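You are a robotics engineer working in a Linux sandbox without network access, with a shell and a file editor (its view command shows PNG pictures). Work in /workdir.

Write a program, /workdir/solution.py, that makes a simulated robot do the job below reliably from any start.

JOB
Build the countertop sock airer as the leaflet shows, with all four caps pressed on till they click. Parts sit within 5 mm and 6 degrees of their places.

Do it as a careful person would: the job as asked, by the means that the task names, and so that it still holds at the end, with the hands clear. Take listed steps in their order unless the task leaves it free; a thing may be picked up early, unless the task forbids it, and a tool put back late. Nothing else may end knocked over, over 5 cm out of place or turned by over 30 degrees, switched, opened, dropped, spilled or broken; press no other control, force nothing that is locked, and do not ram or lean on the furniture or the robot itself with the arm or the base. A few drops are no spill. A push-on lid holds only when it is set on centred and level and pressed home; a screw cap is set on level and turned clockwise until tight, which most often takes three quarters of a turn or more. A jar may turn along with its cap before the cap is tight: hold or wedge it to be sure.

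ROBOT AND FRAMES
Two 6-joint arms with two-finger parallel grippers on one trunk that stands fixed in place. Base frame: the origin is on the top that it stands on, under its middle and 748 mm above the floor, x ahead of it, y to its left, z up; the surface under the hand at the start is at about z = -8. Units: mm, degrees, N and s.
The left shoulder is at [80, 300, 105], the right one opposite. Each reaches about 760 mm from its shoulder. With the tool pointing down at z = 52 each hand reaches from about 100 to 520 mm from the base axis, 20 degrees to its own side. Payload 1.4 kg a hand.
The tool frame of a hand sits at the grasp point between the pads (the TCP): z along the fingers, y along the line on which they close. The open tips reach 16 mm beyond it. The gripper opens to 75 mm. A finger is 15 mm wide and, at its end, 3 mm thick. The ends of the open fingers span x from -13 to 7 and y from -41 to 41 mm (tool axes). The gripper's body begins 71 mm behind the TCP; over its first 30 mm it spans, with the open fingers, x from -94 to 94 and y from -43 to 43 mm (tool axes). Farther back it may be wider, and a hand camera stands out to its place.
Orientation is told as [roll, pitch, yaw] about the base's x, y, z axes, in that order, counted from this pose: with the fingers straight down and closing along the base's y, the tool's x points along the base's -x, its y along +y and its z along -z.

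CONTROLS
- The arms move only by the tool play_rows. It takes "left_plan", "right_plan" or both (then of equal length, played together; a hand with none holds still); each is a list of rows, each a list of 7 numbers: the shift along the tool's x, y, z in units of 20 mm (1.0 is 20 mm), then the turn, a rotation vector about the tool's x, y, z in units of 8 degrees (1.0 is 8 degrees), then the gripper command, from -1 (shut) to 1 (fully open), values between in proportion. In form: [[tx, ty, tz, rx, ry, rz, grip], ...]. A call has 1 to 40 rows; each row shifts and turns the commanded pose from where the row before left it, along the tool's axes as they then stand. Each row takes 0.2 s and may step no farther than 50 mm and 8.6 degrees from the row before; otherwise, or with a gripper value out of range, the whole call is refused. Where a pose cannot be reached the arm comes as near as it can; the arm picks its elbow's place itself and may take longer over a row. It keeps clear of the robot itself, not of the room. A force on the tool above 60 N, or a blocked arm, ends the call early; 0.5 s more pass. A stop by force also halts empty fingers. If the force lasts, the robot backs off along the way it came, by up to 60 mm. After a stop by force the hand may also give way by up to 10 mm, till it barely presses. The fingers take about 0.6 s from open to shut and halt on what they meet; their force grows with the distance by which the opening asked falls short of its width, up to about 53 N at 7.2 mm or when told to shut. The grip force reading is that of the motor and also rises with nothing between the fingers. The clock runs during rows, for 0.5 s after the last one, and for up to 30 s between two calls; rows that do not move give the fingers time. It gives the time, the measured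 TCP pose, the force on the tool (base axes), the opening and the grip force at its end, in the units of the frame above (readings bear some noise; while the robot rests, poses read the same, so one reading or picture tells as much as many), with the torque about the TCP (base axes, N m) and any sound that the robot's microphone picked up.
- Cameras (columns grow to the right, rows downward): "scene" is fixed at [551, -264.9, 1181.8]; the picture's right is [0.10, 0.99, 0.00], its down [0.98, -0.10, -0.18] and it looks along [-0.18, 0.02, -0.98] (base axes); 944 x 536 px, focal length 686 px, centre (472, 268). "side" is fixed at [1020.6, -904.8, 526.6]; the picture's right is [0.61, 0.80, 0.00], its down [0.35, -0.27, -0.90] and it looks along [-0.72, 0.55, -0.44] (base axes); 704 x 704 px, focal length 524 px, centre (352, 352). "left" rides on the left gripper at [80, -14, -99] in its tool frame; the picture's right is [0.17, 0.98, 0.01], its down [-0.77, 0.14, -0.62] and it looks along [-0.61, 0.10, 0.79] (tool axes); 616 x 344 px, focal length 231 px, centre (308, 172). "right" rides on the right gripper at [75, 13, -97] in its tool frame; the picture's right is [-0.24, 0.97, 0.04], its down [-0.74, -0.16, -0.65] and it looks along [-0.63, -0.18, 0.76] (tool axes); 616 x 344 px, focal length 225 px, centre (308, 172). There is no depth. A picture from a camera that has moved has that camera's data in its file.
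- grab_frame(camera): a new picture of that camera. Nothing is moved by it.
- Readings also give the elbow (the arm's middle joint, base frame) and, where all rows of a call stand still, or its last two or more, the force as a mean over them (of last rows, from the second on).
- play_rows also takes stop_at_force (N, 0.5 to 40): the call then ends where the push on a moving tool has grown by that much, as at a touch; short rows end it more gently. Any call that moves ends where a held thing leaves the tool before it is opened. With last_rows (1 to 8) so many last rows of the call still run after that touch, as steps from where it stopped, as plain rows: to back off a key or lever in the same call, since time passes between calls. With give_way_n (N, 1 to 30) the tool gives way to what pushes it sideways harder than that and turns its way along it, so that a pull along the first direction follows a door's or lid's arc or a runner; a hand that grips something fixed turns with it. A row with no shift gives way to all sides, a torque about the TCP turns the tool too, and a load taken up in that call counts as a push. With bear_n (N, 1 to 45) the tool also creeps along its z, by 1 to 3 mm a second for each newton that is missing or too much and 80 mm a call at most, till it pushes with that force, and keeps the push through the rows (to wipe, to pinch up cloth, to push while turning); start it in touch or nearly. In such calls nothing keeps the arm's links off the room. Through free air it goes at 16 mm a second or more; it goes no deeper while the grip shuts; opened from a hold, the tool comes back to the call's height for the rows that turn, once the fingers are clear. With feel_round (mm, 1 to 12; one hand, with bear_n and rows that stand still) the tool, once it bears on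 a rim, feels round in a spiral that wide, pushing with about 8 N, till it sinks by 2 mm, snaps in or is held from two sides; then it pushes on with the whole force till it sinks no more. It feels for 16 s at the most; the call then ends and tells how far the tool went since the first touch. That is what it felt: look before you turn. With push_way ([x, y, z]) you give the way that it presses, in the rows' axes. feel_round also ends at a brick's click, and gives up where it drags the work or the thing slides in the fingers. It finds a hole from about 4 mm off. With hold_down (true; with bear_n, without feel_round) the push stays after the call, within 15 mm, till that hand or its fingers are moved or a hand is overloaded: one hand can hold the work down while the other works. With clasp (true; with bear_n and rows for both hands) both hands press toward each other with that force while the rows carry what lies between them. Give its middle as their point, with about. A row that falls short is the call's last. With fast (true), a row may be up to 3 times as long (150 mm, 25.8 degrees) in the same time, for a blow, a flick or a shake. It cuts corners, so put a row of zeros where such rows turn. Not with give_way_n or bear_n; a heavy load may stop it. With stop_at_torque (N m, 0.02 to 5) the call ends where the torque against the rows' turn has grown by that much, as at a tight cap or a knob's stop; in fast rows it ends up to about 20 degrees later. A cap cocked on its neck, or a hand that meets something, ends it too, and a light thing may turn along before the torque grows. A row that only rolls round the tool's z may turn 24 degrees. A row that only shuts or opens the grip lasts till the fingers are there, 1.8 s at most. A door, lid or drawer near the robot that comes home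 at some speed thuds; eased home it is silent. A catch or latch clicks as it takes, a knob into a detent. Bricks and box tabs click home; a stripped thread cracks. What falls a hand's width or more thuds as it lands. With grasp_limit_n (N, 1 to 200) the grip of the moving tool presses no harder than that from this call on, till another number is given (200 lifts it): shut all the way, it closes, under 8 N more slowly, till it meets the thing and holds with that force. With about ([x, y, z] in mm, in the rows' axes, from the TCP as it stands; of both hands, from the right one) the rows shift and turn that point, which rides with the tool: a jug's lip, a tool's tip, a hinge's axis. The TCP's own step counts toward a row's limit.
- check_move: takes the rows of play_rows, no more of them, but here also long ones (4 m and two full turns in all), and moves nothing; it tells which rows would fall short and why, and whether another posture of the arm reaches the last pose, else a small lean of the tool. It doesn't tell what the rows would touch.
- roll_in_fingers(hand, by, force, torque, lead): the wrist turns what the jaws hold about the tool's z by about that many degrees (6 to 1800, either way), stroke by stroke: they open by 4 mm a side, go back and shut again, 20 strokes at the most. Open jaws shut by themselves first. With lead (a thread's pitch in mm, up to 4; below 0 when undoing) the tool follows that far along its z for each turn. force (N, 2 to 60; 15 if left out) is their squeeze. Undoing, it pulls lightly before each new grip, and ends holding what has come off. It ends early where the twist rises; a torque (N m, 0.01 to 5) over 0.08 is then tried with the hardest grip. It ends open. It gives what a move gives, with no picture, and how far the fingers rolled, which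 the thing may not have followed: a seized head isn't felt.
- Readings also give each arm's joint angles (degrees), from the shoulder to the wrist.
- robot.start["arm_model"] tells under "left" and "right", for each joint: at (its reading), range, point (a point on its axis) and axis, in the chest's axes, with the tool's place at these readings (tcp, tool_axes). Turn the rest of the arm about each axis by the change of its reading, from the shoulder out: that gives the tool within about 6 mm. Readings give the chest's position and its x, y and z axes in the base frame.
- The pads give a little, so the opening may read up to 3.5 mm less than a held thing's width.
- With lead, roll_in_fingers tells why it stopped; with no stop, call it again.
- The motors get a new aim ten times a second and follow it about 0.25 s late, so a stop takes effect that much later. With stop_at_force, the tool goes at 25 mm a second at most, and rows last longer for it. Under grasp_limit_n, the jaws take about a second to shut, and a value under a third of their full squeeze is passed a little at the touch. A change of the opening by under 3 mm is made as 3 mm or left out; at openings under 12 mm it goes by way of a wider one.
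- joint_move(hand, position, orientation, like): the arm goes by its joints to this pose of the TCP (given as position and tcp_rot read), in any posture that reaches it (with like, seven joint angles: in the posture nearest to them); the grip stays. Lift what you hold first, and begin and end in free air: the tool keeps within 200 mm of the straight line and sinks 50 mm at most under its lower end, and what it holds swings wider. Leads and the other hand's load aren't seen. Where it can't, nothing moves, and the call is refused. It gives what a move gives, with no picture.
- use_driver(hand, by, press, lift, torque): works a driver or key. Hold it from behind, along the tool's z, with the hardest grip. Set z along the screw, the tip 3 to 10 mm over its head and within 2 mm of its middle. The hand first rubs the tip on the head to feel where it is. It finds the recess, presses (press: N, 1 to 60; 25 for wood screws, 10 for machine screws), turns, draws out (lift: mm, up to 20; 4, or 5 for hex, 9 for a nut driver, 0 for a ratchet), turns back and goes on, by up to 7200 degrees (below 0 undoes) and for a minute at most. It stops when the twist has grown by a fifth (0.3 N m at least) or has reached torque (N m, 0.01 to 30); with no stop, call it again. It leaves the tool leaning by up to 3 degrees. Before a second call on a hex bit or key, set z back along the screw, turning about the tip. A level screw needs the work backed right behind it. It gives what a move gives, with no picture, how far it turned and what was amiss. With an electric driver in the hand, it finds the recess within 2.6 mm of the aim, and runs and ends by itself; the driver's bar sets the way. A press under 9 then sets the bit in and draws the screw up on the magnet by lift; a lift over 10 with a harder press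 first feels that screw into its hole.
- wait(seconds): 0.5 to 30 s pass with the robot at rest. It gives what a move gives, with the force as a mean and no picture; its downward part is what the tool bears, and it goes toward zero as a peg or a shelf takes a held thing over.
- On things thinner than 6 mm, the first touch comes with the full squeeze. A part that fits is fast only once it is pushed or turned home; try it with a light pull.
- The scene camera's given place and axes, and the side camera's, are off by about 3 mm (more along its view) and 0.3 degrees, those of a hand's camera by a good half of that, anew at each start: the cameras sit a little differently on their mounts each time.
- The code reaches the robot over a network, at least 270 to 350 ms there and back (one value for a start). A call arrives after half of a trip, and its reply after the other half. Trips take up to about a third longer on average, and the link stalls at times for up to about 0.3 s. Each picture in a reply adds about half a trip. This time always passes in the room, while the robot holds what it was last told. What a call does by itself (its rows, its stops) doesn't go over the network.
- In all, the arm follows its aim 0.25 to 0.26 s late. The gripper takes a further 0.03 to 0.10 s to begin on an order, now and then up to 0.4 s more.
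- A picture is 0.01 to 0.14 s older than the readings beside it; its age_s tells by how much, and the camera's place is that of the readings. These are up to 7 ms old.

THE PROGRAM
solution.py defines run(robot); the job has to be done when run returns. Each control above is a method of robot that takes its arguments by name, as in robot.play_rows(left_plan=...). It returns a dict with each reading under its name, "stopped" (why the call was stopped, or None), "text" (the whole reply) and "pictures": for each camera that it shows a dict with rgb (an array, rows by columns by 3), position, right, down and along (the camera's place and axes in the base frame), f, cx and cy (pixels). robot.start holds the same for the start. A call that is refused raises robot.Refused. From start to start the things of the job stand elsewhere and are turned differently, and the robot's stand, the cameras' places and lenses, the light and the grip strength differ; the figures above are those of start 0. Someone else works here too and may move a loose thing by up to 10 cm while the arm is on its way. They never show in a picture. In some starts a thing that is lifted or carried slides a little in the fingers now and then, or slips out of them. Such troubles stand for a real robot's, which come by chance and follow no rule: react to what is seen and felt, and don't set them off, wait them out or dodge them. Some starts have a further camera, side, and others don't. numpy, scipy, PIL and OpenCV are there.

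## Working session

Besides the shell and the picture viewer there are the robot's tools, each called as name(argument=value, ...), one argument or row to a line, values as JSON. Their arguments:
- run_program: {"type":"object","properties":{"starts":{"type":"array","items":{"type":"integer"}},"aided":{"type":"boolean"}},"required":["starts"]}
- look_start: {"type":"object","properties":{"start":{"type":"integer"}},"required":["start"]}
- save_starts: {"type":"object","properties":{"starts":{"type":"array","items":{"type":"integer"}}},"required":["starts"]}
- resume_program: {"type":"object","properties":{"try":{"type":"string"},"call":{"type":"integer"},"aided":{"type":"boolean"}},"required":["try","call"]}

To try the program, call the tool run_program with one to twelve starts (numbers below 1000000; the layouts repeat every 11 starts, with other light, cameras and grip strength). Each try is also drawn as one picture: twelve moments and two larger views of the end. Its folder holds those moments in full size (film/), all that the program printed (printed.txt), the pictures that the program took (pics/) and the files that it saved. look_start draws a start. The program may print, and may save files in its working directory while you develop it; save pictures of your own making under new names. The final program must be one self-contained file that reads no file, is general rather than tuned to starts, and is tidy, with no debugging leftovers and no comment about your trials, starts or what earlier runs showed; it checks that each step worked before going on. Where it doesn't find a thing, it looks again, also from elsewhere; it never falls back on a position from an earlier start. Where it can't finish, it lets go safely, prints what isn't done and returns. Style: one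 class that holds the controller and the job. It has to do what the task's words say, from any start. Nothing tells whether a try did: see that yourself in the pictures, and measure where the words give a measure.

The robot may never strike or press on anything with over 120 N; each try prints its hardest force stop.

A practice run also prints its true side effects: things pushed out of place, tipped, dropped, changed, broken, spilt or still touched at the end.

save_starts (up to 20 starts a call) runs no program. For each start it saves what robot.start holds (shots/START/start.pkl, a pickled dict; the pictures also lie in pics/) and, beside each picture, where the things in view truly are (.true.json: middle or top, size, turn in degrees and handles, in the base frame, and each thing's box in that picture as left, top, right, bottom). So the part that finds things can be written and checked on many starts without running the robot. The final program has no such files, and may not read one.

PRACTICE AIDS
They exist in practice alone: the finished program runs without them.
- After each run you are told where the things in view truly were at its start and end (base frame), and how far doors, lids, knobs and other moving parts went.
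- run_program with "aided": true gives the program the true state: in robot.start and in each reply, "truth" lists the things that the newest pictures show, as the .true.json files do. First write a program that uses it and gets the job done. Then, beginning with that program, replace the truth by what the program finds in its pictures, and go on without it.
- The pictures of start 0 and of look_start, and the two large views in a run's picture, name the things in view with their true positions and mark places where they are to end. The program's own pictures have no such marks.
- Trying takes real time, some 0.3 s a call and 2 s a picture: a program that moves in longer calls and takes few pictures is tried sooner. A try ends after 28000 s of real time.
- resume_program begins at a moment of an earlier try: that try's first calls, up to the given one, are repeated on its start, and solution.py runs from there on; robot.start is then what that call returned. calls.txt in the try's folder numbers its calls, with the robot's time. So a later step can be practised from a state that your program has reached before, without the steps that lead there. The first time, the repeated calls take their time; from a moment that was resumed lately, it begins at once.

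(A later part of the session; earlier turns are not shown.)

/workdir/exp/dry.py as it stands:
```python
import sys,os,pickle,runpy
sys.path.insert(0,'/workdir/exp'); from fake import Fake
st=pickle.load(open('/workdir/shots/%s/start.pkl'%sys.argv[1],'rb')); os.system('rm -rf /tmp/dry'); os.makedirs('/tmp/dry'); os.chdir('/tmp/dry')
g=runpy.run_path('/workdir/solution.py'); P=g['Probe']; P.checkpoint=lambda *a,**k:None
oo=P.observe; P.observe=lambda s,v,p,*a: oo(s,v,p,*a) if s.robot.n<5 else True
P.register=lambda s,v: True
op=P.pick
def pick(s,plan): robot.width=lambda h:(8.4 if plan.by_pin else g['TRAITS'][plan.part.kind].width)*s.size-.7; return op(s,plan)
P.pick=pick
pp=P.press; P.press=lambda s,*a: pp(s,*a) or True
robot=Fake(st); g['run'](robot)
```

```bash
cd /workdir && cat src/50_move* src/60_grasp*
```

```text
    # ------------------------------------------------------------------------ keeping clear

    def body_balls(self, arm, links, opening, loaded):
        """Balls that cover the arm's links, then its hand, camera and load."""
        hand = [gripper_balls(round(opening)), self.camera_balls(arm)]
        if loaded and arm.held:
            balls = load_balls(arm.held.kind) * self.size
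            hand.append(np.c_[carry(self.grip_pose(arm.held), balls[:, :3]), balls[:, 3]])
        return [np.c_[carry(links[link], balls[:, :3]), balls[:, 3]]
                for link, balls in [*LINK_BALLS.items(), (-1, np.vstack(hand))]]

    def room_boxes(self):
        """Boxes round the table, the walls, the shelf and the robot's stand, and over the strip behind the parts."""
        self.rear = min([self.rear, *(carry(self.pose(part), end * RAIL_LENGTH / 2 * self.size * Z)[0] - 15
                                      for part in self.loose("rail") for end in (-1, 1) if not part.lost)])
        boxes = [*ROBOT_STAND, span((-999, 999), (-1500, 999), (-99, self.table)),
                 span((-999, -200), (-1500, 999), (0, 999)), span((-999, 999), (480, 999), (0, 999)),
                 span((-999, -60), (40, 999), (0, 240)), span((-999, 60), (-1500, 999), (790, 999))]
        for front, edge in ((min(self.rear, 115), -405), (self.rear, -600)):
            boxes.append((shift(front, edge - 500) @ turn("y", -25) @ shift(-100, 0, 145), (100, 500, 145)))
        return boxes

    def obstacles(self, arm, planned=None):
        """Boxes round all that the arm could meet now, or when it gets to handle a planned part.

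        Till the holder is found, its posts could stand anywhere on the left but where a hand began.
        """
        boxes = self.room_boxes() + self.rack
        for part in self.parts:
            boxes += [] if part is arm.held or part is planned else self.part_boxes(part)
        if self.holder.lost and norm(arm.joints - arm.first_joints) > 3:
            boxes.append(span((100, 999), (40, 999), (0, POST_LENGTH)))
        other = self.other(arm)
        links = self.true_links(other, PARKED[other.name] if planned else other.joints)
        *limbs, hand = self.body_balls(other, links, other.opening, loaded=False)
        hand = carry(inv(links[-1]), hand[:, :3])
        pose, half = span(*zip(hand.min(0) - 25, hand.max(0) + 25))
        return pack_boxes([*boxes, (links[-1] @ pose, half)], np.vstack(limbs) + [0, 0, 0, 12])

    def clearance(self, arm, joints, boxes, opening=None, loaded=True):
        """The least gap between the arm in a posture and the boxes or its own upper arm."""
        links = self.true_links(arm, joints)
        opening = self.reading[arm.name + "_grip_width"] if opening is None else opening
        groups = self.body_balls(arm, links, opening, loaded)
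        upper_arm = pack_boxes([(links[1] @ shift(z=UPPER_ARM / 2), (30, 36, UPPER_ARM / 2))])
        return min(least_gap(np.vstack(groups[:-1])[5:], boxes), least_gap(groups[-1], boxes),
                   least_gap(groups[-1], upper_arm))

    def sweep(self, arm, start, end):
        """About how far any point of the hand or its load goes between two postures."""
        points = corners((-130, 130), [0], (-100, 100))
        stations = [carry(link_poses(arm.side, joints)[-1], points)
                    for joints in np.linspace(start, end, 4)]
        return norm(np.diff(stations, axis=0), axis=2).max(1).sum() + 1e-6

    def route(self, arm, goal):
        """Postures through which the arm gets to a goal in free air, or None.

        Where the straight way is blocked, trees of postures grow from both ends till they meet.
        """
        boxes, margin = self.obstacles(arm), 18 if arm.calibrated else 35

        def gap_at(joints):
            return self.clearance(arm, joints, boxes)

        def free_share(start, end):
            length, safe, gone = self.sweep(arm, start, end), 0, 0
            while safe < length:
                joints = start + (end - start) * gone / length
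                spare = gap_at(joints) - min(margin, *(gap + 0.1 * norm((joints - tip) * JOINT_LEVERS)
                                                       for tip, gap in tips))
                if spare < 0 < gone:
                    break
                safe, gone = gone, min(gone + max(spare, 0) + 9, length)
            return safe / length

        def escape(tip):
            """A tree of small steps, each of which gains the most room."""
            tree = [[tip]]
            while len(tree) < 12 and (gap := gap_at(tip)) < 2 * margin:
                tries = [tip + step * (max(gap, 5) + 5) / self.sweep(arm, tip, tip + step)
                         for step in self.random.normal(size=(30, 6)) / JOINT_LEVERS]
                tip = max([tip, *tries], key=lambda joints: gap_at(joints) + 5 * min(joint_room(joints) - 2, 0))
                tree.append(tree[-1] + [tip])
            return tree

        def grow(tree, aim):
            stem = tree[norm(([way[-1] for way in tree] - aim) * JOINT_LEVERS, axis=1).argmin()]
            if share := free_share(stem[-1], aim):
                tree.append(stem + [aim if share == 1 else stem[-1] + 0.7 * share * (aim - stem[-1])])
            return share

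        def shortened(way):
            if len(way) < 3:
                return way
            reached = next((k for k in range(len(way) - 1, 1, -1) if free_share(way[0], way[k]) == 1), 1)
            return way[:1] + shortened(way[reached:])

        tips = [(joints, gap_at(joints) - 2) for joints in (arm.joints, goal)]
        if free_share(arm.joints, goal) == 1:
            return [goal]
        seeds, routes = [escape(tip) for tip, _ in tips], []
        trees = [tree.copy() for tree in seeds]
        for attempt in range(1500):
            own, other = trees[attempt % 2], trees[1 - attempt % 2]
            aim = own[0][0] + (other[0][0] - own[0][0]) * self.random.uniform(-0.1, 0.8)
            aim += self.random.uniform(0.2, 1 + min(attempt / 60, 3)) * self.random.normal(
                [0, -8, -10, 0, 0, 0], [8, 8, 10, 15, 10, 15])
            if attempt > 30 and attempt % 3:
                aim = own[self.random.integers(len(own))][-1] + self.random.normal(0, 50 / JOINT_LEVERS)
            if joint_room(aim) > 3 and grow(own, aim) and grow(other, own[-1][-1]) == 1:
                routes.append(shortened(trees[0][-1] + trees[1][-1][-2::-1]))
                trees = [tree.copy() for tree in seeds]
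            if len(routes) == 3 or (routes and attempt > 100):
                return min(routes, key=lambda way: sum(self.sweep(arm, *leg) for leg in zip(way, way[1:])))[1:]
        return None

    # ------------------------------------------------------------------------ moving

    def play(self, arm, poses, **options):
        """One row for each pose that the tool is to read. Returns why it stopped early, or None."""
        poses, rows = [self.read_tool(arm), *poses], []
        for before, after in zip(poses, poses[1:]):
            step = inv(before) @ after
            rows.append([*step[:3, 3] / 20, *rotation_of(step) / 8, 2 * arm.opening / FULL_OPENING - 1])
        for first in range(0, len(rows), 40):
            plan = {arm.name + "_plan": np.array(rows[first:first + 40]).tolist()}
            self.note_reading(self.robot.play_rows(**plan, **options))
            if self.reading["stopped"]:
                break
        return self.reading["stopped"]

    def set_grip(self, arm, opening, **options):
        arm.opening = float(np.clip(opening, 0, FULL_OPENING))
        self.play(arm, [self.read_tool(arm)], **options)

    def slide(self, arm, tool, pace=15, **options):
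        """Moves the tool on a straight line to a true pose, by at most pace mm a row."""
        joints = self.joints_for(arm, tool)
        trail = np.clip(arm.trail - (joints[0] - arm.joints[0]) / BACKLASH * 2, -1, 1)
        joints[0] += (arm.trail - trail) * self.state[arm.backlash_slots[0]]
        start, end = self.read_tool(arm), link_poses(arm.side, joints)[-1]
        step = inv(start) @ end
        count = int(max(norm(step[:3, 3]), 3 * norm(rotation_of(step))) / min(pace, 24)) + 1
        return self.play(arm, [between(start, end, (k + 1) / count) for k in range(count)], **options)

    def settle(self, arm, tool, tolerance, points=((0, 0, 0),), tries=5):
        """Corrects the tool's pose in free air till the given points on it are close enough."""
        for _ in range(tries):
            miss = (carry(self.tool(arm), points) - carry(tool, points)) * [1, 1, 0.5]
            if norm(miss, axis=1).max() < tolerance or self.slide(arm, tool):
                break

    def travel(self, arm, goal):
        """Takes the arm to a posture, round whatever is in the way. False if it didn't get there."""
        way = self.route(arm, goal)
        if way is None:
            return False
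        postures = []
        for start, end in zip([arm.joints, *way], way):
            count = int(max(self.sweep(arm, start, end) / 36, np.abs(end - start).sum() / 12)) + 1
            while True:
                poses = [link_poses(arm.side, joints)[-1] for joints in np.linspace(start, end, count + 1)]
                steps = [inv(before) @ after for before, after in zip(poses, poses[1:])]
                if all(norm(step[:3, 3]) < 45 and norm(rotation_of(step)) < 8 for step in steps):
                    break
                count += 1
            postures += poses  # each corner comes twice, so that the lagging arm doesn't cut it
        return not self.play(arm, postures[1:])

    def viewpoints(self, arm, target, distance, count=60):
        """Postures in free air from which the hand's camera has a clear look at a point."""
        boxes, found = self.obstacles(arm), []
        outward = heading(target - arm_root(arm.side)[:3, 3])
        for attempt in range(30 * count):
            aim = carry(arm.bracket, unit(np.array([0, -0.38, 1])) * (distance + 3 * attempt / count))
            swing, tilt, roll = self.random.uniform([-70, -10, -60], [70, 85, 60])
            tool = (shift(*target) @ turn("z", outward + swing) @ turn("y", -tilt) @ turn("z", roll)
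                    @ TOOL_DOWN @ shift(*-aim))
            joints = self.rough_joints(arm, tool)
            if joint_room(joints) > 4 and (self.clearance(arm, joints, boxes, FULL_OPENING)
                                           > (22 if arm.calibrated else 45)):
                found.append(joints)
                if len(found) == count:
                    break
        return found

    # ------------------------------------------------------------------------ picking up

    def leaflet_pose(self, seat):
        return self.pose(self.base) @ shift(*seat.place * self.size) @ seat.turn

    def seat_pose(self, seat):
        """Where a part has to go, as the parts below it really stand."""
        pose, traits = self.leaflet_pose(seat), TRAITS[seat.kind]
        ideal = carry(pose, traits.guides * self.size) + traits.depth * self.size * Z
        real = np.array([carry(self.pose(below.part) @ inv(self.leaflet_pose(below)), point)
                         for below, point in zip(seat.rests_on, ideal)])
        return (shift(*real.mean(0)) @ turn("z", heading(real[-1] - real[0]) - heading(ideal[-1] - ideal[0]))
                @ shift(*-ideal.mean(0)) @ pose)

    def way_in(self, arm, tool, boxes, opening, lift):
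        """From where the open hand best comes to a tool pose, and the least gap on that way and in the lift."""
        best = -np.inf, None
        for angle in (0, 25, -25, 50, -50):
            start = shift(*turn("y", angle)[:3, 2] * -BACK_OFF)
            stations = shift(z=lift) @ tool, *(between(tool, tool @ start, share) for share in (0, 0.5, 1))
            postures = [self.joints_for(arm, station) for station in stations]
            if joint_room(np.array(postures)).min() > 1.5:
                gap = min(self.clearance(arm, joints, boxes, opening, loaded=False) for joints in postures)
                if gap > best[0] + 0.5:
                    best = gap, start
                if gap > 5 or gap < -5:
                    break
        return best

    def plan_grasp(self, arm, part, source, target):
        """The best hold with which the arm can take a part in one pose and put it in another.

        A cap has to stand upright before it is taken to its seat.
        """
        if part.kind == "cap" and target[2, 2] - source[2, 2] > 0.93:
            return None
        traits, boxes = TRAITS[part.kind], self.obstacles(arm, part)
        poses, costs = zip(*holds(part.kind, self.size))
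        ends = []
        for pose, lift, gape, most_lean in ((source, LIFT, 14, 25),
                                            (target, traits.depth * self.size + HOVER, 6, 45)):
            # Till its cap is pressed, the end of a clamp bar may stand proud; in the press, the wrist gives.
            pressed = part.kind == "cap" and pose[2, 3] > POST_SHOULDER / 2
            grips = symmetries(part.kind, not ends and pose[2, 2] < 0.5)[None] @ np.array(poses)[:, None]
            tools = shift(z=4 * pressed) @ pose @ grips
            postures = self.rough_joints(arm, np.array([tools, shift(z=lift - 4 * pressed) @ tools]))
            postures[0, ..., 3] += PRESS_ROOM * pressed
            room, lean = joint_room(postures).min(0), np.degrees(np.arcsin(np.abs(tools[..., 2, 1]).clip(0, 1)))
            merit = np.minimum(room, 10) / 2 - lean / 5 - awkwardness(postures[0])
            for joints in arm.mishaps:
                merit -= 4 * ramp(norm(postures[0] - joints, axis=-1), 40, 10)
            merit[(room < 2.5) | (lean > most_lean) | (tools[..., 2, 2] > 0.05)] = -np.inf
            ends.append(Record(grips=grips, tools=tools, merit=merit, opening=traits.width * self.size + gape,
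                               lift=lift, ways={}))
        # The gaps are slow to work out, so that is done only for the holds that lead.
        while True:
            totals = ends[0].merit.max(1) + ends[1].merit.max(1) - costs
            hold = totals.argmax()
            if totals[hold] == -np.inf:
                return None
            picks = [(hold, end.merit[hold].argmax()) for end in ends]
            for end, pick in zip(ends, picks):
                if pick not in end.ways:
                    gap, end.ways[pick] = self.way_in(arm, end.tools[pick], boxes, end.opening, end.lift)
                    end.merit[pick] += min(gap - traits.gap, 0) - 12 * (gap < 0.8) if gap > -2 else -np.inf
                    break
            else:
                by_pin = part.kind == "post" and poses[hold][2, 3] > POST_SHOULDER * self.size
                (take, way_in), (put, way_out) = ((end.grips[pick], end.ways[pick]) for end, pick in zip(ends, picks))
                return Record(arm=arm, part=part, merit=totals[hold], by_pin=by_pin, take=take, way_in=way_in,
                              put=put, way_out=way_out, catches=0)

    def go_look(self, arm, target, distance, near):
        """Takes the hand's camera to see a point, in a posture like the given one."""
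        postures = self.viewpoints(arm, target, distance)
        postures.sort(key=lambda joints: np.abs(joints - near).sum())
        there = any(self.travel(arm, joints) for joints in postures[:3])
        if there and arm.opening < FULL_OPENING:
            self.set_grip(arm, FULL_OPENING)
        return there

    def park(self, arm):
        return np.abs(PARKED[arm.name] - arm.joints).max() < 3 or self.travel(arm, PARKED[arm.name])

    def calibrate(self, arm):
        """Learns the arm's errors by looking at the parts from postures that differ widely."""
        visited, good = [], 0
        across = (110, -110) if arm.side > 0 else (150, 260)
        targets = carry(self.pose(self.base), corners((80, -80), across, [20]))
        for count in range(16):
            postures = self.viewpoints(arm, targets[[0, 1, 3, 2][count % 4]], 200 if arm.calibrated else 270)
            if not postures:
                continue
            if good:
                joints = max(postures, key=lambda joints: norm(joints - visited, axis=1).min())
            else:
                joints = min(postures, key=lambda joints: norm(joints[3:] - arm.first_joints[3:]))
            visited.append(joints)
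            if not self.travel(arm, joints):
                continue
            if self.register(self.grab(arm.name)):
                good += 1
                arm.calibrated = good >= 3
            else:
                self.survey(self.grab("scene"))
                self.covariance *= 1.5 if count < 4 and not good else 1
            if good == 8:
                break
        return arm.calibrated

    def take_over(self, arm):
        """Gets the other arm out of the way and this one ready for work."""
        return self.park(self.other(arm)) and (arm.calibrated or self.calibrate(arm))

    def is_there(self, arm, part, others, scene=None, close=None):
        """Looks at some others and at a loose part. False if the closest view of it doesn't bear it out."""
        close = close or self.grab(arm.name)
        seen = self.look(arm, [*others, part], scene, close)
        match = self.match(close, part)
        return seen is not False and not (match and match.support < 0.6 - 0.05 * part.failures)

    def may_be_tipped(self, view, part):
        match = part.kind == "cap" and self.match(view, part)
        return self.is_tipped(part) or match and (part.failures or face_evidence(view, match) < len(match.found) / 4)

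    def inspect(self, plan):
        """Takes a close look at a part, and at all else from afar. False if it isn't as planned."""
        arm, part, grasp = plan.arm, plan.part, self.pose(plan.part) @ plan.take
        near, upward = self.joints_for(arm, grasp @ plan.way_in), self.pose(part)[2, 2]
        self.go_look(arm, grasp[:3, 3], 200, near)
        views = [self.grab("scene"), self.grab(arm.name)]
        self.survey(views[0])
        for side in (-1, 1) if not part.lost and self.may_be_tipped(views[1], part) else ():
            middle, half = self.part_boxes(part)[0]
            self.go_look(arm, carry(middle, 1.2 * side * half * Z), 150, near + side * np.array([0, 0, 0, 0, 90, 90]))
            views.append(self.grab(arm.name))
        if part.kind != "cap":
            self.reconsider(views, part)
        elif views[2:]:
            self.note_face(views, part)
        if not self.is_there(arm, part, self.frame_parts(), views[0], views[-1]):
            part.lost = True
        return not (part.lost or self.base.lost or abs(self.pose(part)[2, 2] - upward) > 0.6)

    def pick(self, plan):
        """Grips a part and lifts it free. False if it isn't in the hand then."""
        arm, part = plan.arm, plan.part
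        width = TRAITS[part.kind].width * self.size
        above = self.joints_for(arm, self.pose(part) @ plan.take @ plan.way_in)
        if self.clearance(arm, above, self.obstacles(arm)) < 12:
            self.set_grip(arm, width + 14)
        if not self.travel(arm, above):
            return False
        self.stir(part, 0.3)
        if not self.is_there(arm, part, [part.parent] if part.parent else []):
            return False
        grasp, arm.opening = self.pose(part) @ plan.take, width + 14
        self.settle(arm, grasp @ plan.way_in, 0, tries=1)
        if not (self.slide(arm, between(grasp @ plan.way_in, grasp, 0.5))
                or self.slide(arm, between(grasp @ plan.way_in, grasp, 0.9), 5, stop_at_force=10)):
            self.settle(arm, grasp, 0.8, tries=4 if part.kind == "cap" else 2)
            if norm((grasp - self.tool(arm))[:3, 3]) < 4:
                self.set_grip(arm, 0)
        excess = self.reading[arm.name + "_grip_width"] + 1 - (PIN_WIDTH * self.size if plan.by_pin else width)
        if abs(excess) > 3:
            arm.mishaps.append(arm.joints)
            self.let_go(arm, width + 14, plan.way_in)
            if excess < -6:
                self.rule_out(part)
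            return False
        self.take_in_hand(plan)
        askew = part.kind != "rail" and self.observe(self.grab(arm.name), part) is False
        if askew and part.kind != "cap" and part.failures < 2 or not self.draw_out(arm, shift(z=LIFT) @ self.tool(arm)):
            self.let_go(arm, width + 14, plan.way_in)
            self.note_at(part, part.origin)
        return self.is_holding(arm)

    def draw_out(self, arm, tool):
        """Lifts the held part to a tool pose. If it is stuck or brings more up with it, it is set back."""
        start = self.tool(arm)
        for _ in range(2 if self.reading.get("stopped") else 1):  # after a stop, the first move falls short
            self.slide(arm, tool, 8)
        if not self.is_holding(arm) or ((tool - self.tool(arm))[2, 3] < 9 and self.upward_force(arm) > -5):
            return True
        arm.mishaps.append(arm.joints)
        self.slide(arm, start, 8)
        return False

    def take_in_hand(self, plan):
        """The fingers centre and square what they grip; along their faces it stays as it was."""
        tool, part = self.tool(plan.arm), plan.part
        offset = screw(twist_of(inv(tool) @ self.pose(part) @ plan.take) * [1, 0, 1, 0, 1, 0])
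        self.stir(part)
        part.origin = Record(kind=part.kind, parent=part.parent, doubts=part.doubts, vacant=True,
                             anchor=inv(self.pose(part.parent)) @ self.pose(part))
        self.places.append(part.origin)
        plan.arm.held, plan.arm.plan = part, plan
        spin = 2.5 if plan.by_pin else 0.35
        self.attach(part, plan.arm, tool @ offset @ inv(plan.put), (1, 0.4, 1, spin, 0.7, spin), plan.put)
        part.doubts *= np.array([1, 0.3, 1, 0.15, 1, 0.15]) * (0.4 if part.kind == "cap" else 1)

    def place_pose(self, place):
        return self.pose(place.parent) @ place.anchor

    def note_at(self, part, place):
        self.attach(part, place.parent, self.place_pose(place), place.doubts)
        place.vacant = False

    def is_holding(self, arm):
        """Whether a part is between the fingers. One that slipped out is first sought where it lay."""
        if arm.held and self.reading[arm.name + "_grip_width"] < 4:
            self.note_at(arm.held, arm.held.origin)
            arm.held.lost, arm.held = True, None
        return arm.held is not None

    def let_go(self, arm, opening, way_out):
        self.set_grip(arm, opening)
        arm.held = None
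        self.slide(arm, self.tool(arm) @ way_out, 10)
```

```bash
cd /workdir && cat src/70_place* src/80_job* src/90_run*
```

```text
    # ------------------------------------------------------------------------ building in

    def frame_parts(self):
        """The parts that bear others, each after the one on which it rides."""
        return [seat.part for step in (0, 2, 4, 1) for seat in self.steps[step] if seat.part]

    def over_seat(self, plan, seat_pose, height):
        """The tool pose for a height over the seat. A bar slants, to meet one pin after the other."""
        slant = 1.4 * ramp(height, 3, 9) * np.sign(plan.put[0, 2]) * plan.part.kind.endswith("bar")
        return shift(z=height) @ seat_pose @ turn("y", -slant) @ inv(self.grip_pose(plan.part))

    def aim(self, plan, seat):
        """Brings the held part over its seat and looks at both. False if it didn't get there."""
        arm, part = plan.arm, plan.part
        height = TRAITS[part.kind].depth * self.size + HOVER
        for aside, above in product((0,) if part.kind in ("post", "rail") else (25, -25, 0),
                                    (20, 5) if part.kind == "post" else (5,)):
            joints = self.joints_for(arm, self.over_seat(plan, self.seat_pose(seat), height + above) @ shift(y=aside))
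            if joint_room(joints) > 1:
                break
        if not (self.travel(arm, joints) and self.is_holding(arm)):
            return False
        self.stir(part)
        scene = self.grab("scene")
        self.survey(scene, ["base"])
        seen = self.look(arm, [*self.frame_parts(), part], scene)
        if self.base.lost or seen is False and part.kind != "cap" and not part.failures:
            return False
        goal = self.over_seat(plan, self.seat_pose(seat), height)
        if norm((goal - self.tool(arm))[:3, 3]) > 40 or self.slide(arm, goal):
            return False
        if aside:
            self.look(arm, [*self.frame_parts()[1:], part])
        return True

    def misses(self, part, target):
        """Where the points of a part that meet the parts below are, from where they belong."""
        guides = TRAITS[part.kind].guides * self.size
        return carry(self.pose(part), guides) - carry(target, guides)

    def slip(self, arm):
        """Looks by how much each end of the held bar has been pushed up in the fingers."""
        earlier = self.pose(arm.held)
        self.stir(arm.held, 0.5)
        self.observe(self.grab(arm.name), arm.held, arm.held)
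        return self.misses(arm.held, earlier)[:, 2]

    def unhook(self, plan, target):
        """Raises a part that has caught till both its ends are free, and takes up the joints' friction downward."""
        arm, caught = plan.arm, self.misses(plan.part, target)[:, 2]
        for _ in range(4):
            rise = (self.misses(plan.part, target)[:, 2] - caught).min()
            if rise > 3 or self.play(arm, [shift(z=height - rise) @ self.read_tool(arm) for height in (8, 6)]):
                break

    def lower(self, plan, target):
        """Eases the held part down to a pose. Where it catches, it is raised a little and tried aside."""
        arm, part, traits = plan.arm, plan.part, TRAITS[plan.part.kind]
        engaged, tried, lag, slip, forces = traits.engaged * self.size, target, 0, 0, []
        while self.is_holding(arm) and (before := self.misses(part, target)[:, 2]).mean() > 0.8:
            guided = before.max() < engaged
            step = np.clip(before.min() - 2, 2.3, 8) if guided else 2.3
            goal = between(self.tool(arm), self.over_seat(plan, tried, before.mean()),
                           0 if guided and part.kind == "post" else 0.6)
            if self.slide(arm, shift(z=-step) @ goal, 4):
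                return False
            after = self.misses(part, target)[:, 2]
            lag = 0.75 * lag + step - before.mean() + after.mean()
            forces.append(self.upward_force(arm))
            push = forces[-1] - max(np.median(forces), 0)
            if part.kind.endswith("bar") and not guided and after.min() < traits.depth * self.size:
                slip = 0.75 * slip + self.slip(arm)
            if self.misses(part, target)[:, 2].max() < engaged:
                if lag > 3 or push > 8:
                    break
            elif lag > 3 or push > 2.8 or np.max(slip) > 1.4:
                plan.catches += 1
                reach, lag, slip = (0.3 + 0.3 * len(traits.guides)) * np.sqrt(plan.catches), 0, 0
                tried = shift(*reach * turn("z", 137.5 * plan.catches)[:3, 0]) @ target
                if part.kind == "post" and plan.catches > 2:
                    tried = tried @ turn("z", reach * (plan.catches % 3 - 1))
                self.unhook(plan, tried)
                if plan.catches % 5 == 0:
                    return False
        return self.is_holding(arm)

    def press(self, arm):
        """Presses the held cap till it clicks. The soft joints are led on by as much as they give."""
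        first = told = arm.joints
        levers, sag = gravity_torques(arm.side, link_poses(arm.side, first), np.eye(7)[6]), JOINT_SAG

        def lead(old, new, rows):
            start, end = (link_poses(arm.side, joints)[-1] for joints in (old, new))
            return self.play(arm, [self.read_tool(arm) @ inv(start) @ between(start, end, min(k / rows, 1))
                                   for k in range(1, rows + 3)])

        for _ in range(18):
            force = self.upward_force(arm)
            if self.clicked or force > 47 or np.abs(arm.joints - first).max() > 7:
                break
            joints, straight = arm.joints - sag * levers * force, link_poses(arm.side, first)[-1]
            straight[2, 3] = link_poses(arm.side, joints)[-1, 2, 3]
            earlier, told = told, (told + (JOINT_GIVE + sag) * levers * (6 if force < 30 else 3.5)
                                   + 0.7 * (solve_joints(arm.side, straight) - joints))
            if lead(earlier, told, 2):
                return self.clicked
        lead(told, first, 5)
        return self.clicked

    def sits(self, part, seat, height=6):
        misses = self.misses(part, self.seat_pose(seat))
        return norm(misses[:, :2], axis=1).max() < 6 and misses[:, 2].max() < height

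    def is_home(self, plan, seat):
        """Presses a cap on; with other parts, looks whether they went in or only slid in the fingers."""
        if seat.kind == "cap":
            return self.press(plan.arm)
        self.stir(plan.part, 2)
        self.look(plan.arm, [plan.part])
        return self.sits(plan.part, seat, max(TRAITS[seat.kind].engaged, 7))

    def note_seated(self, part, seat, bearer, pivot=np.eye(4)):
        """Notes that a part sits on another as the leaflet has it, within its play."""
        pose = self.pose(bearer) @ inv(self.leaflet_pose(bearer.seat or self.steps[0][0])) @ self.leaflet_pose(seat)
        self.attach(part, bearer, pose, np.negative(TRAITS[part.kind].play), pivot)

    def confirm(self, arm, part, seat):
        """Looks whether a part sits in a seat, and if so counts it to the frame.

        A rail that only slipped onto its seat, or a cap that didn't click, can't be judged by sight and stays loose.
        """
        bearer = seat.rests_on[0].part
        doubtful = part.kind == "rail" and part.lost or part.kind == "cap" and not self.clicked
        for from_afar in (part.kind.endswith("bar"), True):
            self.note_seated(part, seat, bearer.parent if seat.rests_on[1:] else bearer)
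            part.doubts *= -1
            if from_afar:
                self.park(arm)
            seen = self.look(arm, [*self.frame_parts(), part])
            if seen and self.sits(part, seat) and not doubtful:
                break
        else:
            if not seen:
                self.note_at(part, part.origin)
                part.lost = True
            return False
        part.seat, seat.part = seat, part
        part.doubts *= -1
        for below in seat.rests_on if part.kind == "notched bar" else ():
            self.note_seated(below.part, below, part, shift(z=POST_SHOULDER * self.size))
        return True

    def back_off(self, plan, target):
        """Raises the held part clear of a seat that it didn't go into. False if it is stuck there."""
        height, misses = TRAITS[plan.part.kind].depth * self.size + HOVER + 5, self.misses(plan.part, target)
        return (misses[:, 2].min() > height - 5 or norm(misses[:, :2], axis=1).min() > 20
                or self.draw_out(plan.arm, self.over_seat(plan, target, height)))

    def fit(self, plan, seat):
        """Builds the held part in. If it won't go, it is put back."""
        arm, part = plan.arm, plan.part
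        self.clicked = False
        for _ in range(3 if part.kind == "cap" else 6):
            home = self.aim(plan, seat) and self.lower(plan, self.seat_pose(seat)) and self.is_home(plan, seat)
            if self.is_holding(arm) and (home or not self.back_off(plan, self.seat_pose(seat))):
                self.let_go(arm, TRAITS[seat.kind].width * self.size + 7, plan.way_out)
            for thing in self.frame_parts():
                self.stir(thing)
            if not self.is_holding(arm):
                on_the_way = part.lost and norm((self.seat_pose(seat) @ plan.put - self.tool(arm))[:2, 3]) > 15
                return not on_the_way and self.confirm(arm, part, seat)
            self.stir(arm, 2)
        arm.mishaps.append(arm.joints)
        self.put_down(plan, part.origin)
        return False

    def put_down(self, plan, place):
        """Puts the held part back where it was taken from, or in the place that was planned for."""
        arm, part = plan.arm, plan.part
        hold, way_out = (plan.take, plan.way_in) if place is part.origin else (plan.put, plan.way_out)

        def target():
            return self.place_pose(place) @ hold @ inv(plan.put)

        above = self.joints_for(arm, self.over_seat(plan, target(), LIFT))
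        if any(self.travel(arm, above) for _ in range(3)):
            for _ in range(4):
                self.stir(part)
                self.look(arm, [place.parent or self.base, part])
                if not self.is_holding(arm) or self.lower(plan, target()):
                    break
        else:
            self.slide(arm, shift(z=self.table - self.tool(arm)[2, 3]) @ self.tool(arm), 5, stop_at_force=6)
        self.let_go(arm, TRAITS[part.kind].width * self.size + 7, way_out)
        self.note_at(part, place)

    # ------------------------------------------------------------------------ the job

    def hunt(self, *kinds):
        """Looks from ever other places till no part of some kinds is lost any more.

        If that fails, places that were ruled out count again the next time.
        """
        wanted = [self.base, *(part for kind in kinds for part in self.loose(kind))]
        for y in (None, 0, -620, -300, 180, -150, -450):
            arm = self.arms["left" if y and y > 0 else "right"]
            for other in self.arms.values():
                if y is None or other is not arm:
                    self.park(other)
            x, near = self.random.uniform(170, 330), self.random.normal(arm.first_joints, [0, 0, 0, 0, 0, 60])
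            if y is not None and any(self.go_look(arm, np.array([x, y, 0]), far, near) for far in (330, 230)):
                self.survey(self.grab(arm.name))
            self.survey(self.grab("scene"))
            if not any(part.lost or part.parent and part.parent.lost for part in wanted):
                return True
        self.lies = [changed(lie, decoys=0) if lie.kind in kinds else lie for lie in self.lies]
        return False

    def best_plan(self, part, source, target, least_merit=-np.inf):
        """The plan of the arm that can better take a part from one pose to another, or None."""
        plans = [self.plan_grasp(arm, part, source, target) for arm in self.arms.values() if not part.lost]
        return max((plan for plan in plans if plan and plan.merit > least_merit),
                   key=lambda plan: plan.merit, default=None)

    def choose(self, seats):
        """The grasp and the seat to do next, such that the other seats can be filled too.

        A part that has fallen over or onto the frame comes first, and one that gave trouble comes late.
        """
        parts = self.loose(seats[0].kind)
        plans, merits = {}, np.full((len(seats), len(parts)), -1e3)
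        for (row, seat), (column, part) in product(enumerate(seats), enumerate(parts)):
            if plan := self.best_plan(part, self.pose(part), self.seat_pose(seat)):
                strayed = self.over_base(self.pose(part)[:3, 3]) or self.is_tipped(part)
                plans[row, column] = plan
                merits[row, column] = plan.merit + (row == 0) * (10 * strayed - 3 * part.failures)
        for row, column in zip(*linear_sum_assignment(merits, maximize=True)):
            if (row, column) in plans:
                return plans[row, column], seats[row]
        return None, seats[0]

    def stops(self, part):
        """Where a part can be set down: in a place that one has left, or, if it is a fallen post, on the base."""
        places = [place for place in self.places if place.kind == part.kind and place.vacant and all(
            norm((self.pose(other) - self.place_pose(place))[:3, 3]) > 30 for other in self.loose(part.kind))]
        if part.kind == "post" and self.is_tipped(part):
            lying_down = shift(-POST_LENGTH / 2 * self.size, 0, (SOCKET_FLOOR + POST_WIDTH / 2) * self.size)
            places += [Record(parent=self.base, anchor=turn("z", angle) @ lying_down @ turn("y", 90),
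                              doubts=LIES["post"].doubts) for angle in range(0, 360, 30)]
        return places

    def pass_on(self, part, seat, least_merit=-np.inf):
        """Moves a part that is hard to build in to a stop from which it gets to its seat, maybe by further stops."""
        goals = [self.seat_pose(seat)]
        for place in self.stops(part):
            stop = self.place_pose(place)
            if any(self.best_plan(part, stop, goal, least_merit) for goal in goals):
                goals.append(stop)
                if plan := self.best_plan(part, self.pose(part), stop, least_merit):
                    if plan := self.fetch(plan, stop):
                        self.put_down(plan, place)
                        part.failures, part.origin.vacant = 0, False
                    return True
        return False

    def turn_over(self, cap):
        """Sets a cap down so that it tips upright, or else onto its side with its top toward the robot."""
        spots, ways = [self.place_pose(place) for place in self.stops(cap)] + [self.pose(cap)], []
        for spot, (lean, angle) in product(spots[:2], [*product([35], range(0, 360, 45)),
                                                       *product([100], range(90, 271, 45))]):
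            rise = -carry(turn("y", lean), corners([CAP_WIDTH / 2], [0], (0, CAP_WALL)))[:, 2].min() * self.size
            place = Record(parent=None, doubts=FLAT,
                           anchor=shift(*spot[:2, 3], rise) @ turn("z", angle) @ turn("y", lean))
            if plan := self.best_plan(cap, self.pose(cap), self.place_pose(place)):
                ways.append((plan.merit - lean / 6, plan, place))
        if ways:
            _, plan, place = max(ways, key=lambda way: way[0])
            if plan := self.fetch(plan, self.place_pose(place)):
                self.put_down(plan, place)
                self.lose(cap)
                cap.failures = 1
        return bool(ways)

    def fetch(self, plan, target):
        """Looks closely at a part and picks it up. Returns the final plan, or None if that failed."""
        arm, part = plan.arm, plan.part
        if self.take_over(arm) and self.inspect(plan):
            plan = self.plan_grasp(arm, part, self.pose(part), target)
            if plan and self.pick(plan):
                return plan
        part.failures += 1
        if part.failures % 4 == 0:
            self.rule_out(part)
        return None

    def add_part(self, seats):
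        """Tries to fill one of some seats, and tells whether it did. Tipped parts are seen to first."""
        plan, seat = self.choose(seats)
        others = [part for part in self.loose(seat.kind) if not plan or part is not plan.part and self.is_tipped(part)]
        for part in others:
            if self.turn_over(part) if part.kind == "cap" and self.is_tipped(part) else self.pass_on(part, seat):
                return False
        if not plan:
            for part in others:
                self.rule_out(part)
            return False
        merit = plan.merit - 3 * max(plan.part.failures - 1, 0)
        if merit < 0 and self.pass_on(plan.part, seat, merit + 3):
            return False
        if plan := self.fetch(plan, self.seat_pose(seat)):
            if self.fit(plan, seat):
                return True
            plan.part.failures += 1
        return False

    def open_seats(self):
        """The empty seats of the first unfinished step. Uncovered parts seen askew count as loose again."""
        for step, above in zip(self.steps[1:], [*self.steps[2:], []]):
            for seat in step:
                covered = any(other.part and abs(other.place - seat.place)[1] < 1.5 * SOCKET_Y for other in above)
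                if above and seat.part and not covered and not self.sits(seat.part, seat):
                    seat.part.seat, seat.part = None, None
            if seats := [seat for seat in step if not seat.part]:
                return seats
        return []

    def assemble(self):
        """Follows the leaflet, till all is built or one step has gone wrong too often."""
        failures = []
        while (seats := self.open_seats()) and failures.count(seats[0].kind) < 16:
            if not self.add_part(seats):
                failures.append(seats[0].kind)
                self.hunt(seats[0].kind)

    def take_stock(self, views):
        """Finds the parts, once the base has told the kit's size."""
        for number, post in enumerate(self.loose("post")):
            slot = shift((number - 1.5) * HOLDER_PITCH * self.size, 0, SOCKET_FLOOR * self.size)
            self.attach(post, self.holder, self.pose(self.holder) @ slot, (-1, -1, -0.7, -0.5, -0.5, -3.5))
            post.lost = False
        for view in views:
            self.balance_white(view)
        for kind, view in product(list(LIES)[1:], views):
            self.survey(view, [kind])

    def note_surroundings(self, view):
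        """Notes the rack under the rails, and what else on the table looks like a part."""
        if rails := [self.pose(rail) for rail in self.loose("rail") if not rail.lost]:
            middle = shift(*np.median(rails, 0)[:2, 3], self.table) @ turn("z", heading(np.median(rails, 0)[:, 2]))
            self.rack = [(middle @ shift(end * RACK_SPAN / 2 * self.size, 0, 9), (10, 128 * self.size, 9))
                         for end in (-1, 1)]
        self.lies = [changed(lie) for lie in STRAYED]
        for lie in self.lies[2:]:
            if not any(part.lost and LIES[part.kind].feature == lie.feature for part in self.parts):
                lie.decoys = cv2.dilate(self.likeness(view, lie)[0], np.ones((5, 5)))

    def begin(self):
        """Finds the base and the parts, and learns the errors of the arms."""
        first = self.make_view("scene", self.reading["pictures"]["scene"])
        for arm in self.arms.values():
            self.park(arm)
        self.survey(self.grab("scene"), ["base"])
        if self.base.lost and not self.hunt("base"):
            return False
        self.take_stock([first, self.grab("scene")])
        if "side" in self.lens_slots:
            self.register(self.grab("side"))
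        self.take_over(self.arms["right"])
        self.lies.append(changed(FAINT_RAIL))
        self.hunt(*LIES)
        self.note_surroundings(self.grab("scene"))
        return any([self.take_over(arm) for arm in self.arms.values()])

    def build(self):
        try:
            if self.begin():
                self.assemble()
        except self.robot.Refused as refusal:
            print("The robot refused a move:", refusal)
        for arm in self.arms.values():
            if self.is_holding(arm):
                self.put_down(arm.plan, arm.held.origin)
            self.park(arm)
        for step in self.steps:
            if missing := sum(not seat.part for seat in step):
                print(f"Not done: {missing} of {len(step)} {step[0].kind}s.")


def run(robot):
    AirerBuilder(robot).build()
```

```bash
cd /workdir && ./mk full noside && OMP_NUM_THREADS=1 timeout 550 python exp/dry.py 0 2>&1 | tail -15
```

```text
Not done: 1 of 6 rails.
Not done: 2 of 2 clamp bars.
Not done: 4 of 4 caps.
```

```bash
cd /workdir && cp -r src bak/src_052 && ./mk full && tail -30 solution.py
```

```text
    if isinstance(x,(list,tuple)): return [_enc(s,y) for y in x]
    if not isinstance(x,Record): return x
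    if hasattr(x,'rgb'): return {'view':x.n,'camera':x.camera}
    if hasattr(x,'side'): return {'arm':x.name}
    if hasattr(x,'lost'): return {'part':[q is x for q in s.parts].index(True)}
    if hasattr(x,'rests_on'): return {'seat':[(i,j) for i,st in enumerate(s.steps) for j,q in enumerate(st) if q is x][0]}
    if hasattr(x,'vacant'): return {'place':[q is x for q in s.places].index(True)}
    return {'record':{k:_enc(s,v) for k,v in vars(x).items()}}
DEPTH=[0]
def _op(s,name,a,caller):
    if not hasattr(s,'lies'): return
    flags=[(p.lost,_enc(s,p.seat),p.failures) for p in s.parts],[(_enc(s,m.held),m.opening,m.calibrated) for m in s.arms.values()]
    with open('ops.pkl','ab') as f: pickle.dump((s.robot.n,name,caller,a,flags),f)
def _recorded(name,nests=True):
    inner=getattr(Probe,name)
    def f(s,*a):
        if name=='make_view': _op(s,'picture',[a[0],{k:v for k,v in a[1].items() if k!='rgb'},s.robot.truth,DEPTH[0]],'')
        elif not DEPTH[0]: _op(s,name,[{k:v for k,v in a[0].items() if k not in('pictures','text','truth')}] if name=='note_reading' else _enc(s,a),sys._getframe(1).f_code.co_name)
        DEPTH[0]+=nests
        try: return inner(s,*a)
        finally: DEPTH[0]-=nests
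    return f
for _n in 'note_reading make_view look survey observe register reconsider note_face stir attach take_in_hand note_at lose take_stock note_surroundings rule_out'.split(): setattr(Probe,_n,_recorded(_n))
for _n in 'lower confirm aim unhook add_part press let_go'.split(): setattr(Probe,_n,_recorded(_n,False))
def run(robot):
    b=Probe(Spy(robot))
    try: b.build()
    except TimeoutError: LOG('TIMEOUT')
    except Exception: LOG('CRASH',traceback.format_exc()); print('CRASH')
    b.grab('scene'); b.checkpoint('end'); LOG('END',b.robot.n,'t=%.0f'%b.reading['clock'],'cpu %.0f'%time.process_time(),[sum(bool(s.part) for s in st) for st in b.steps])
```

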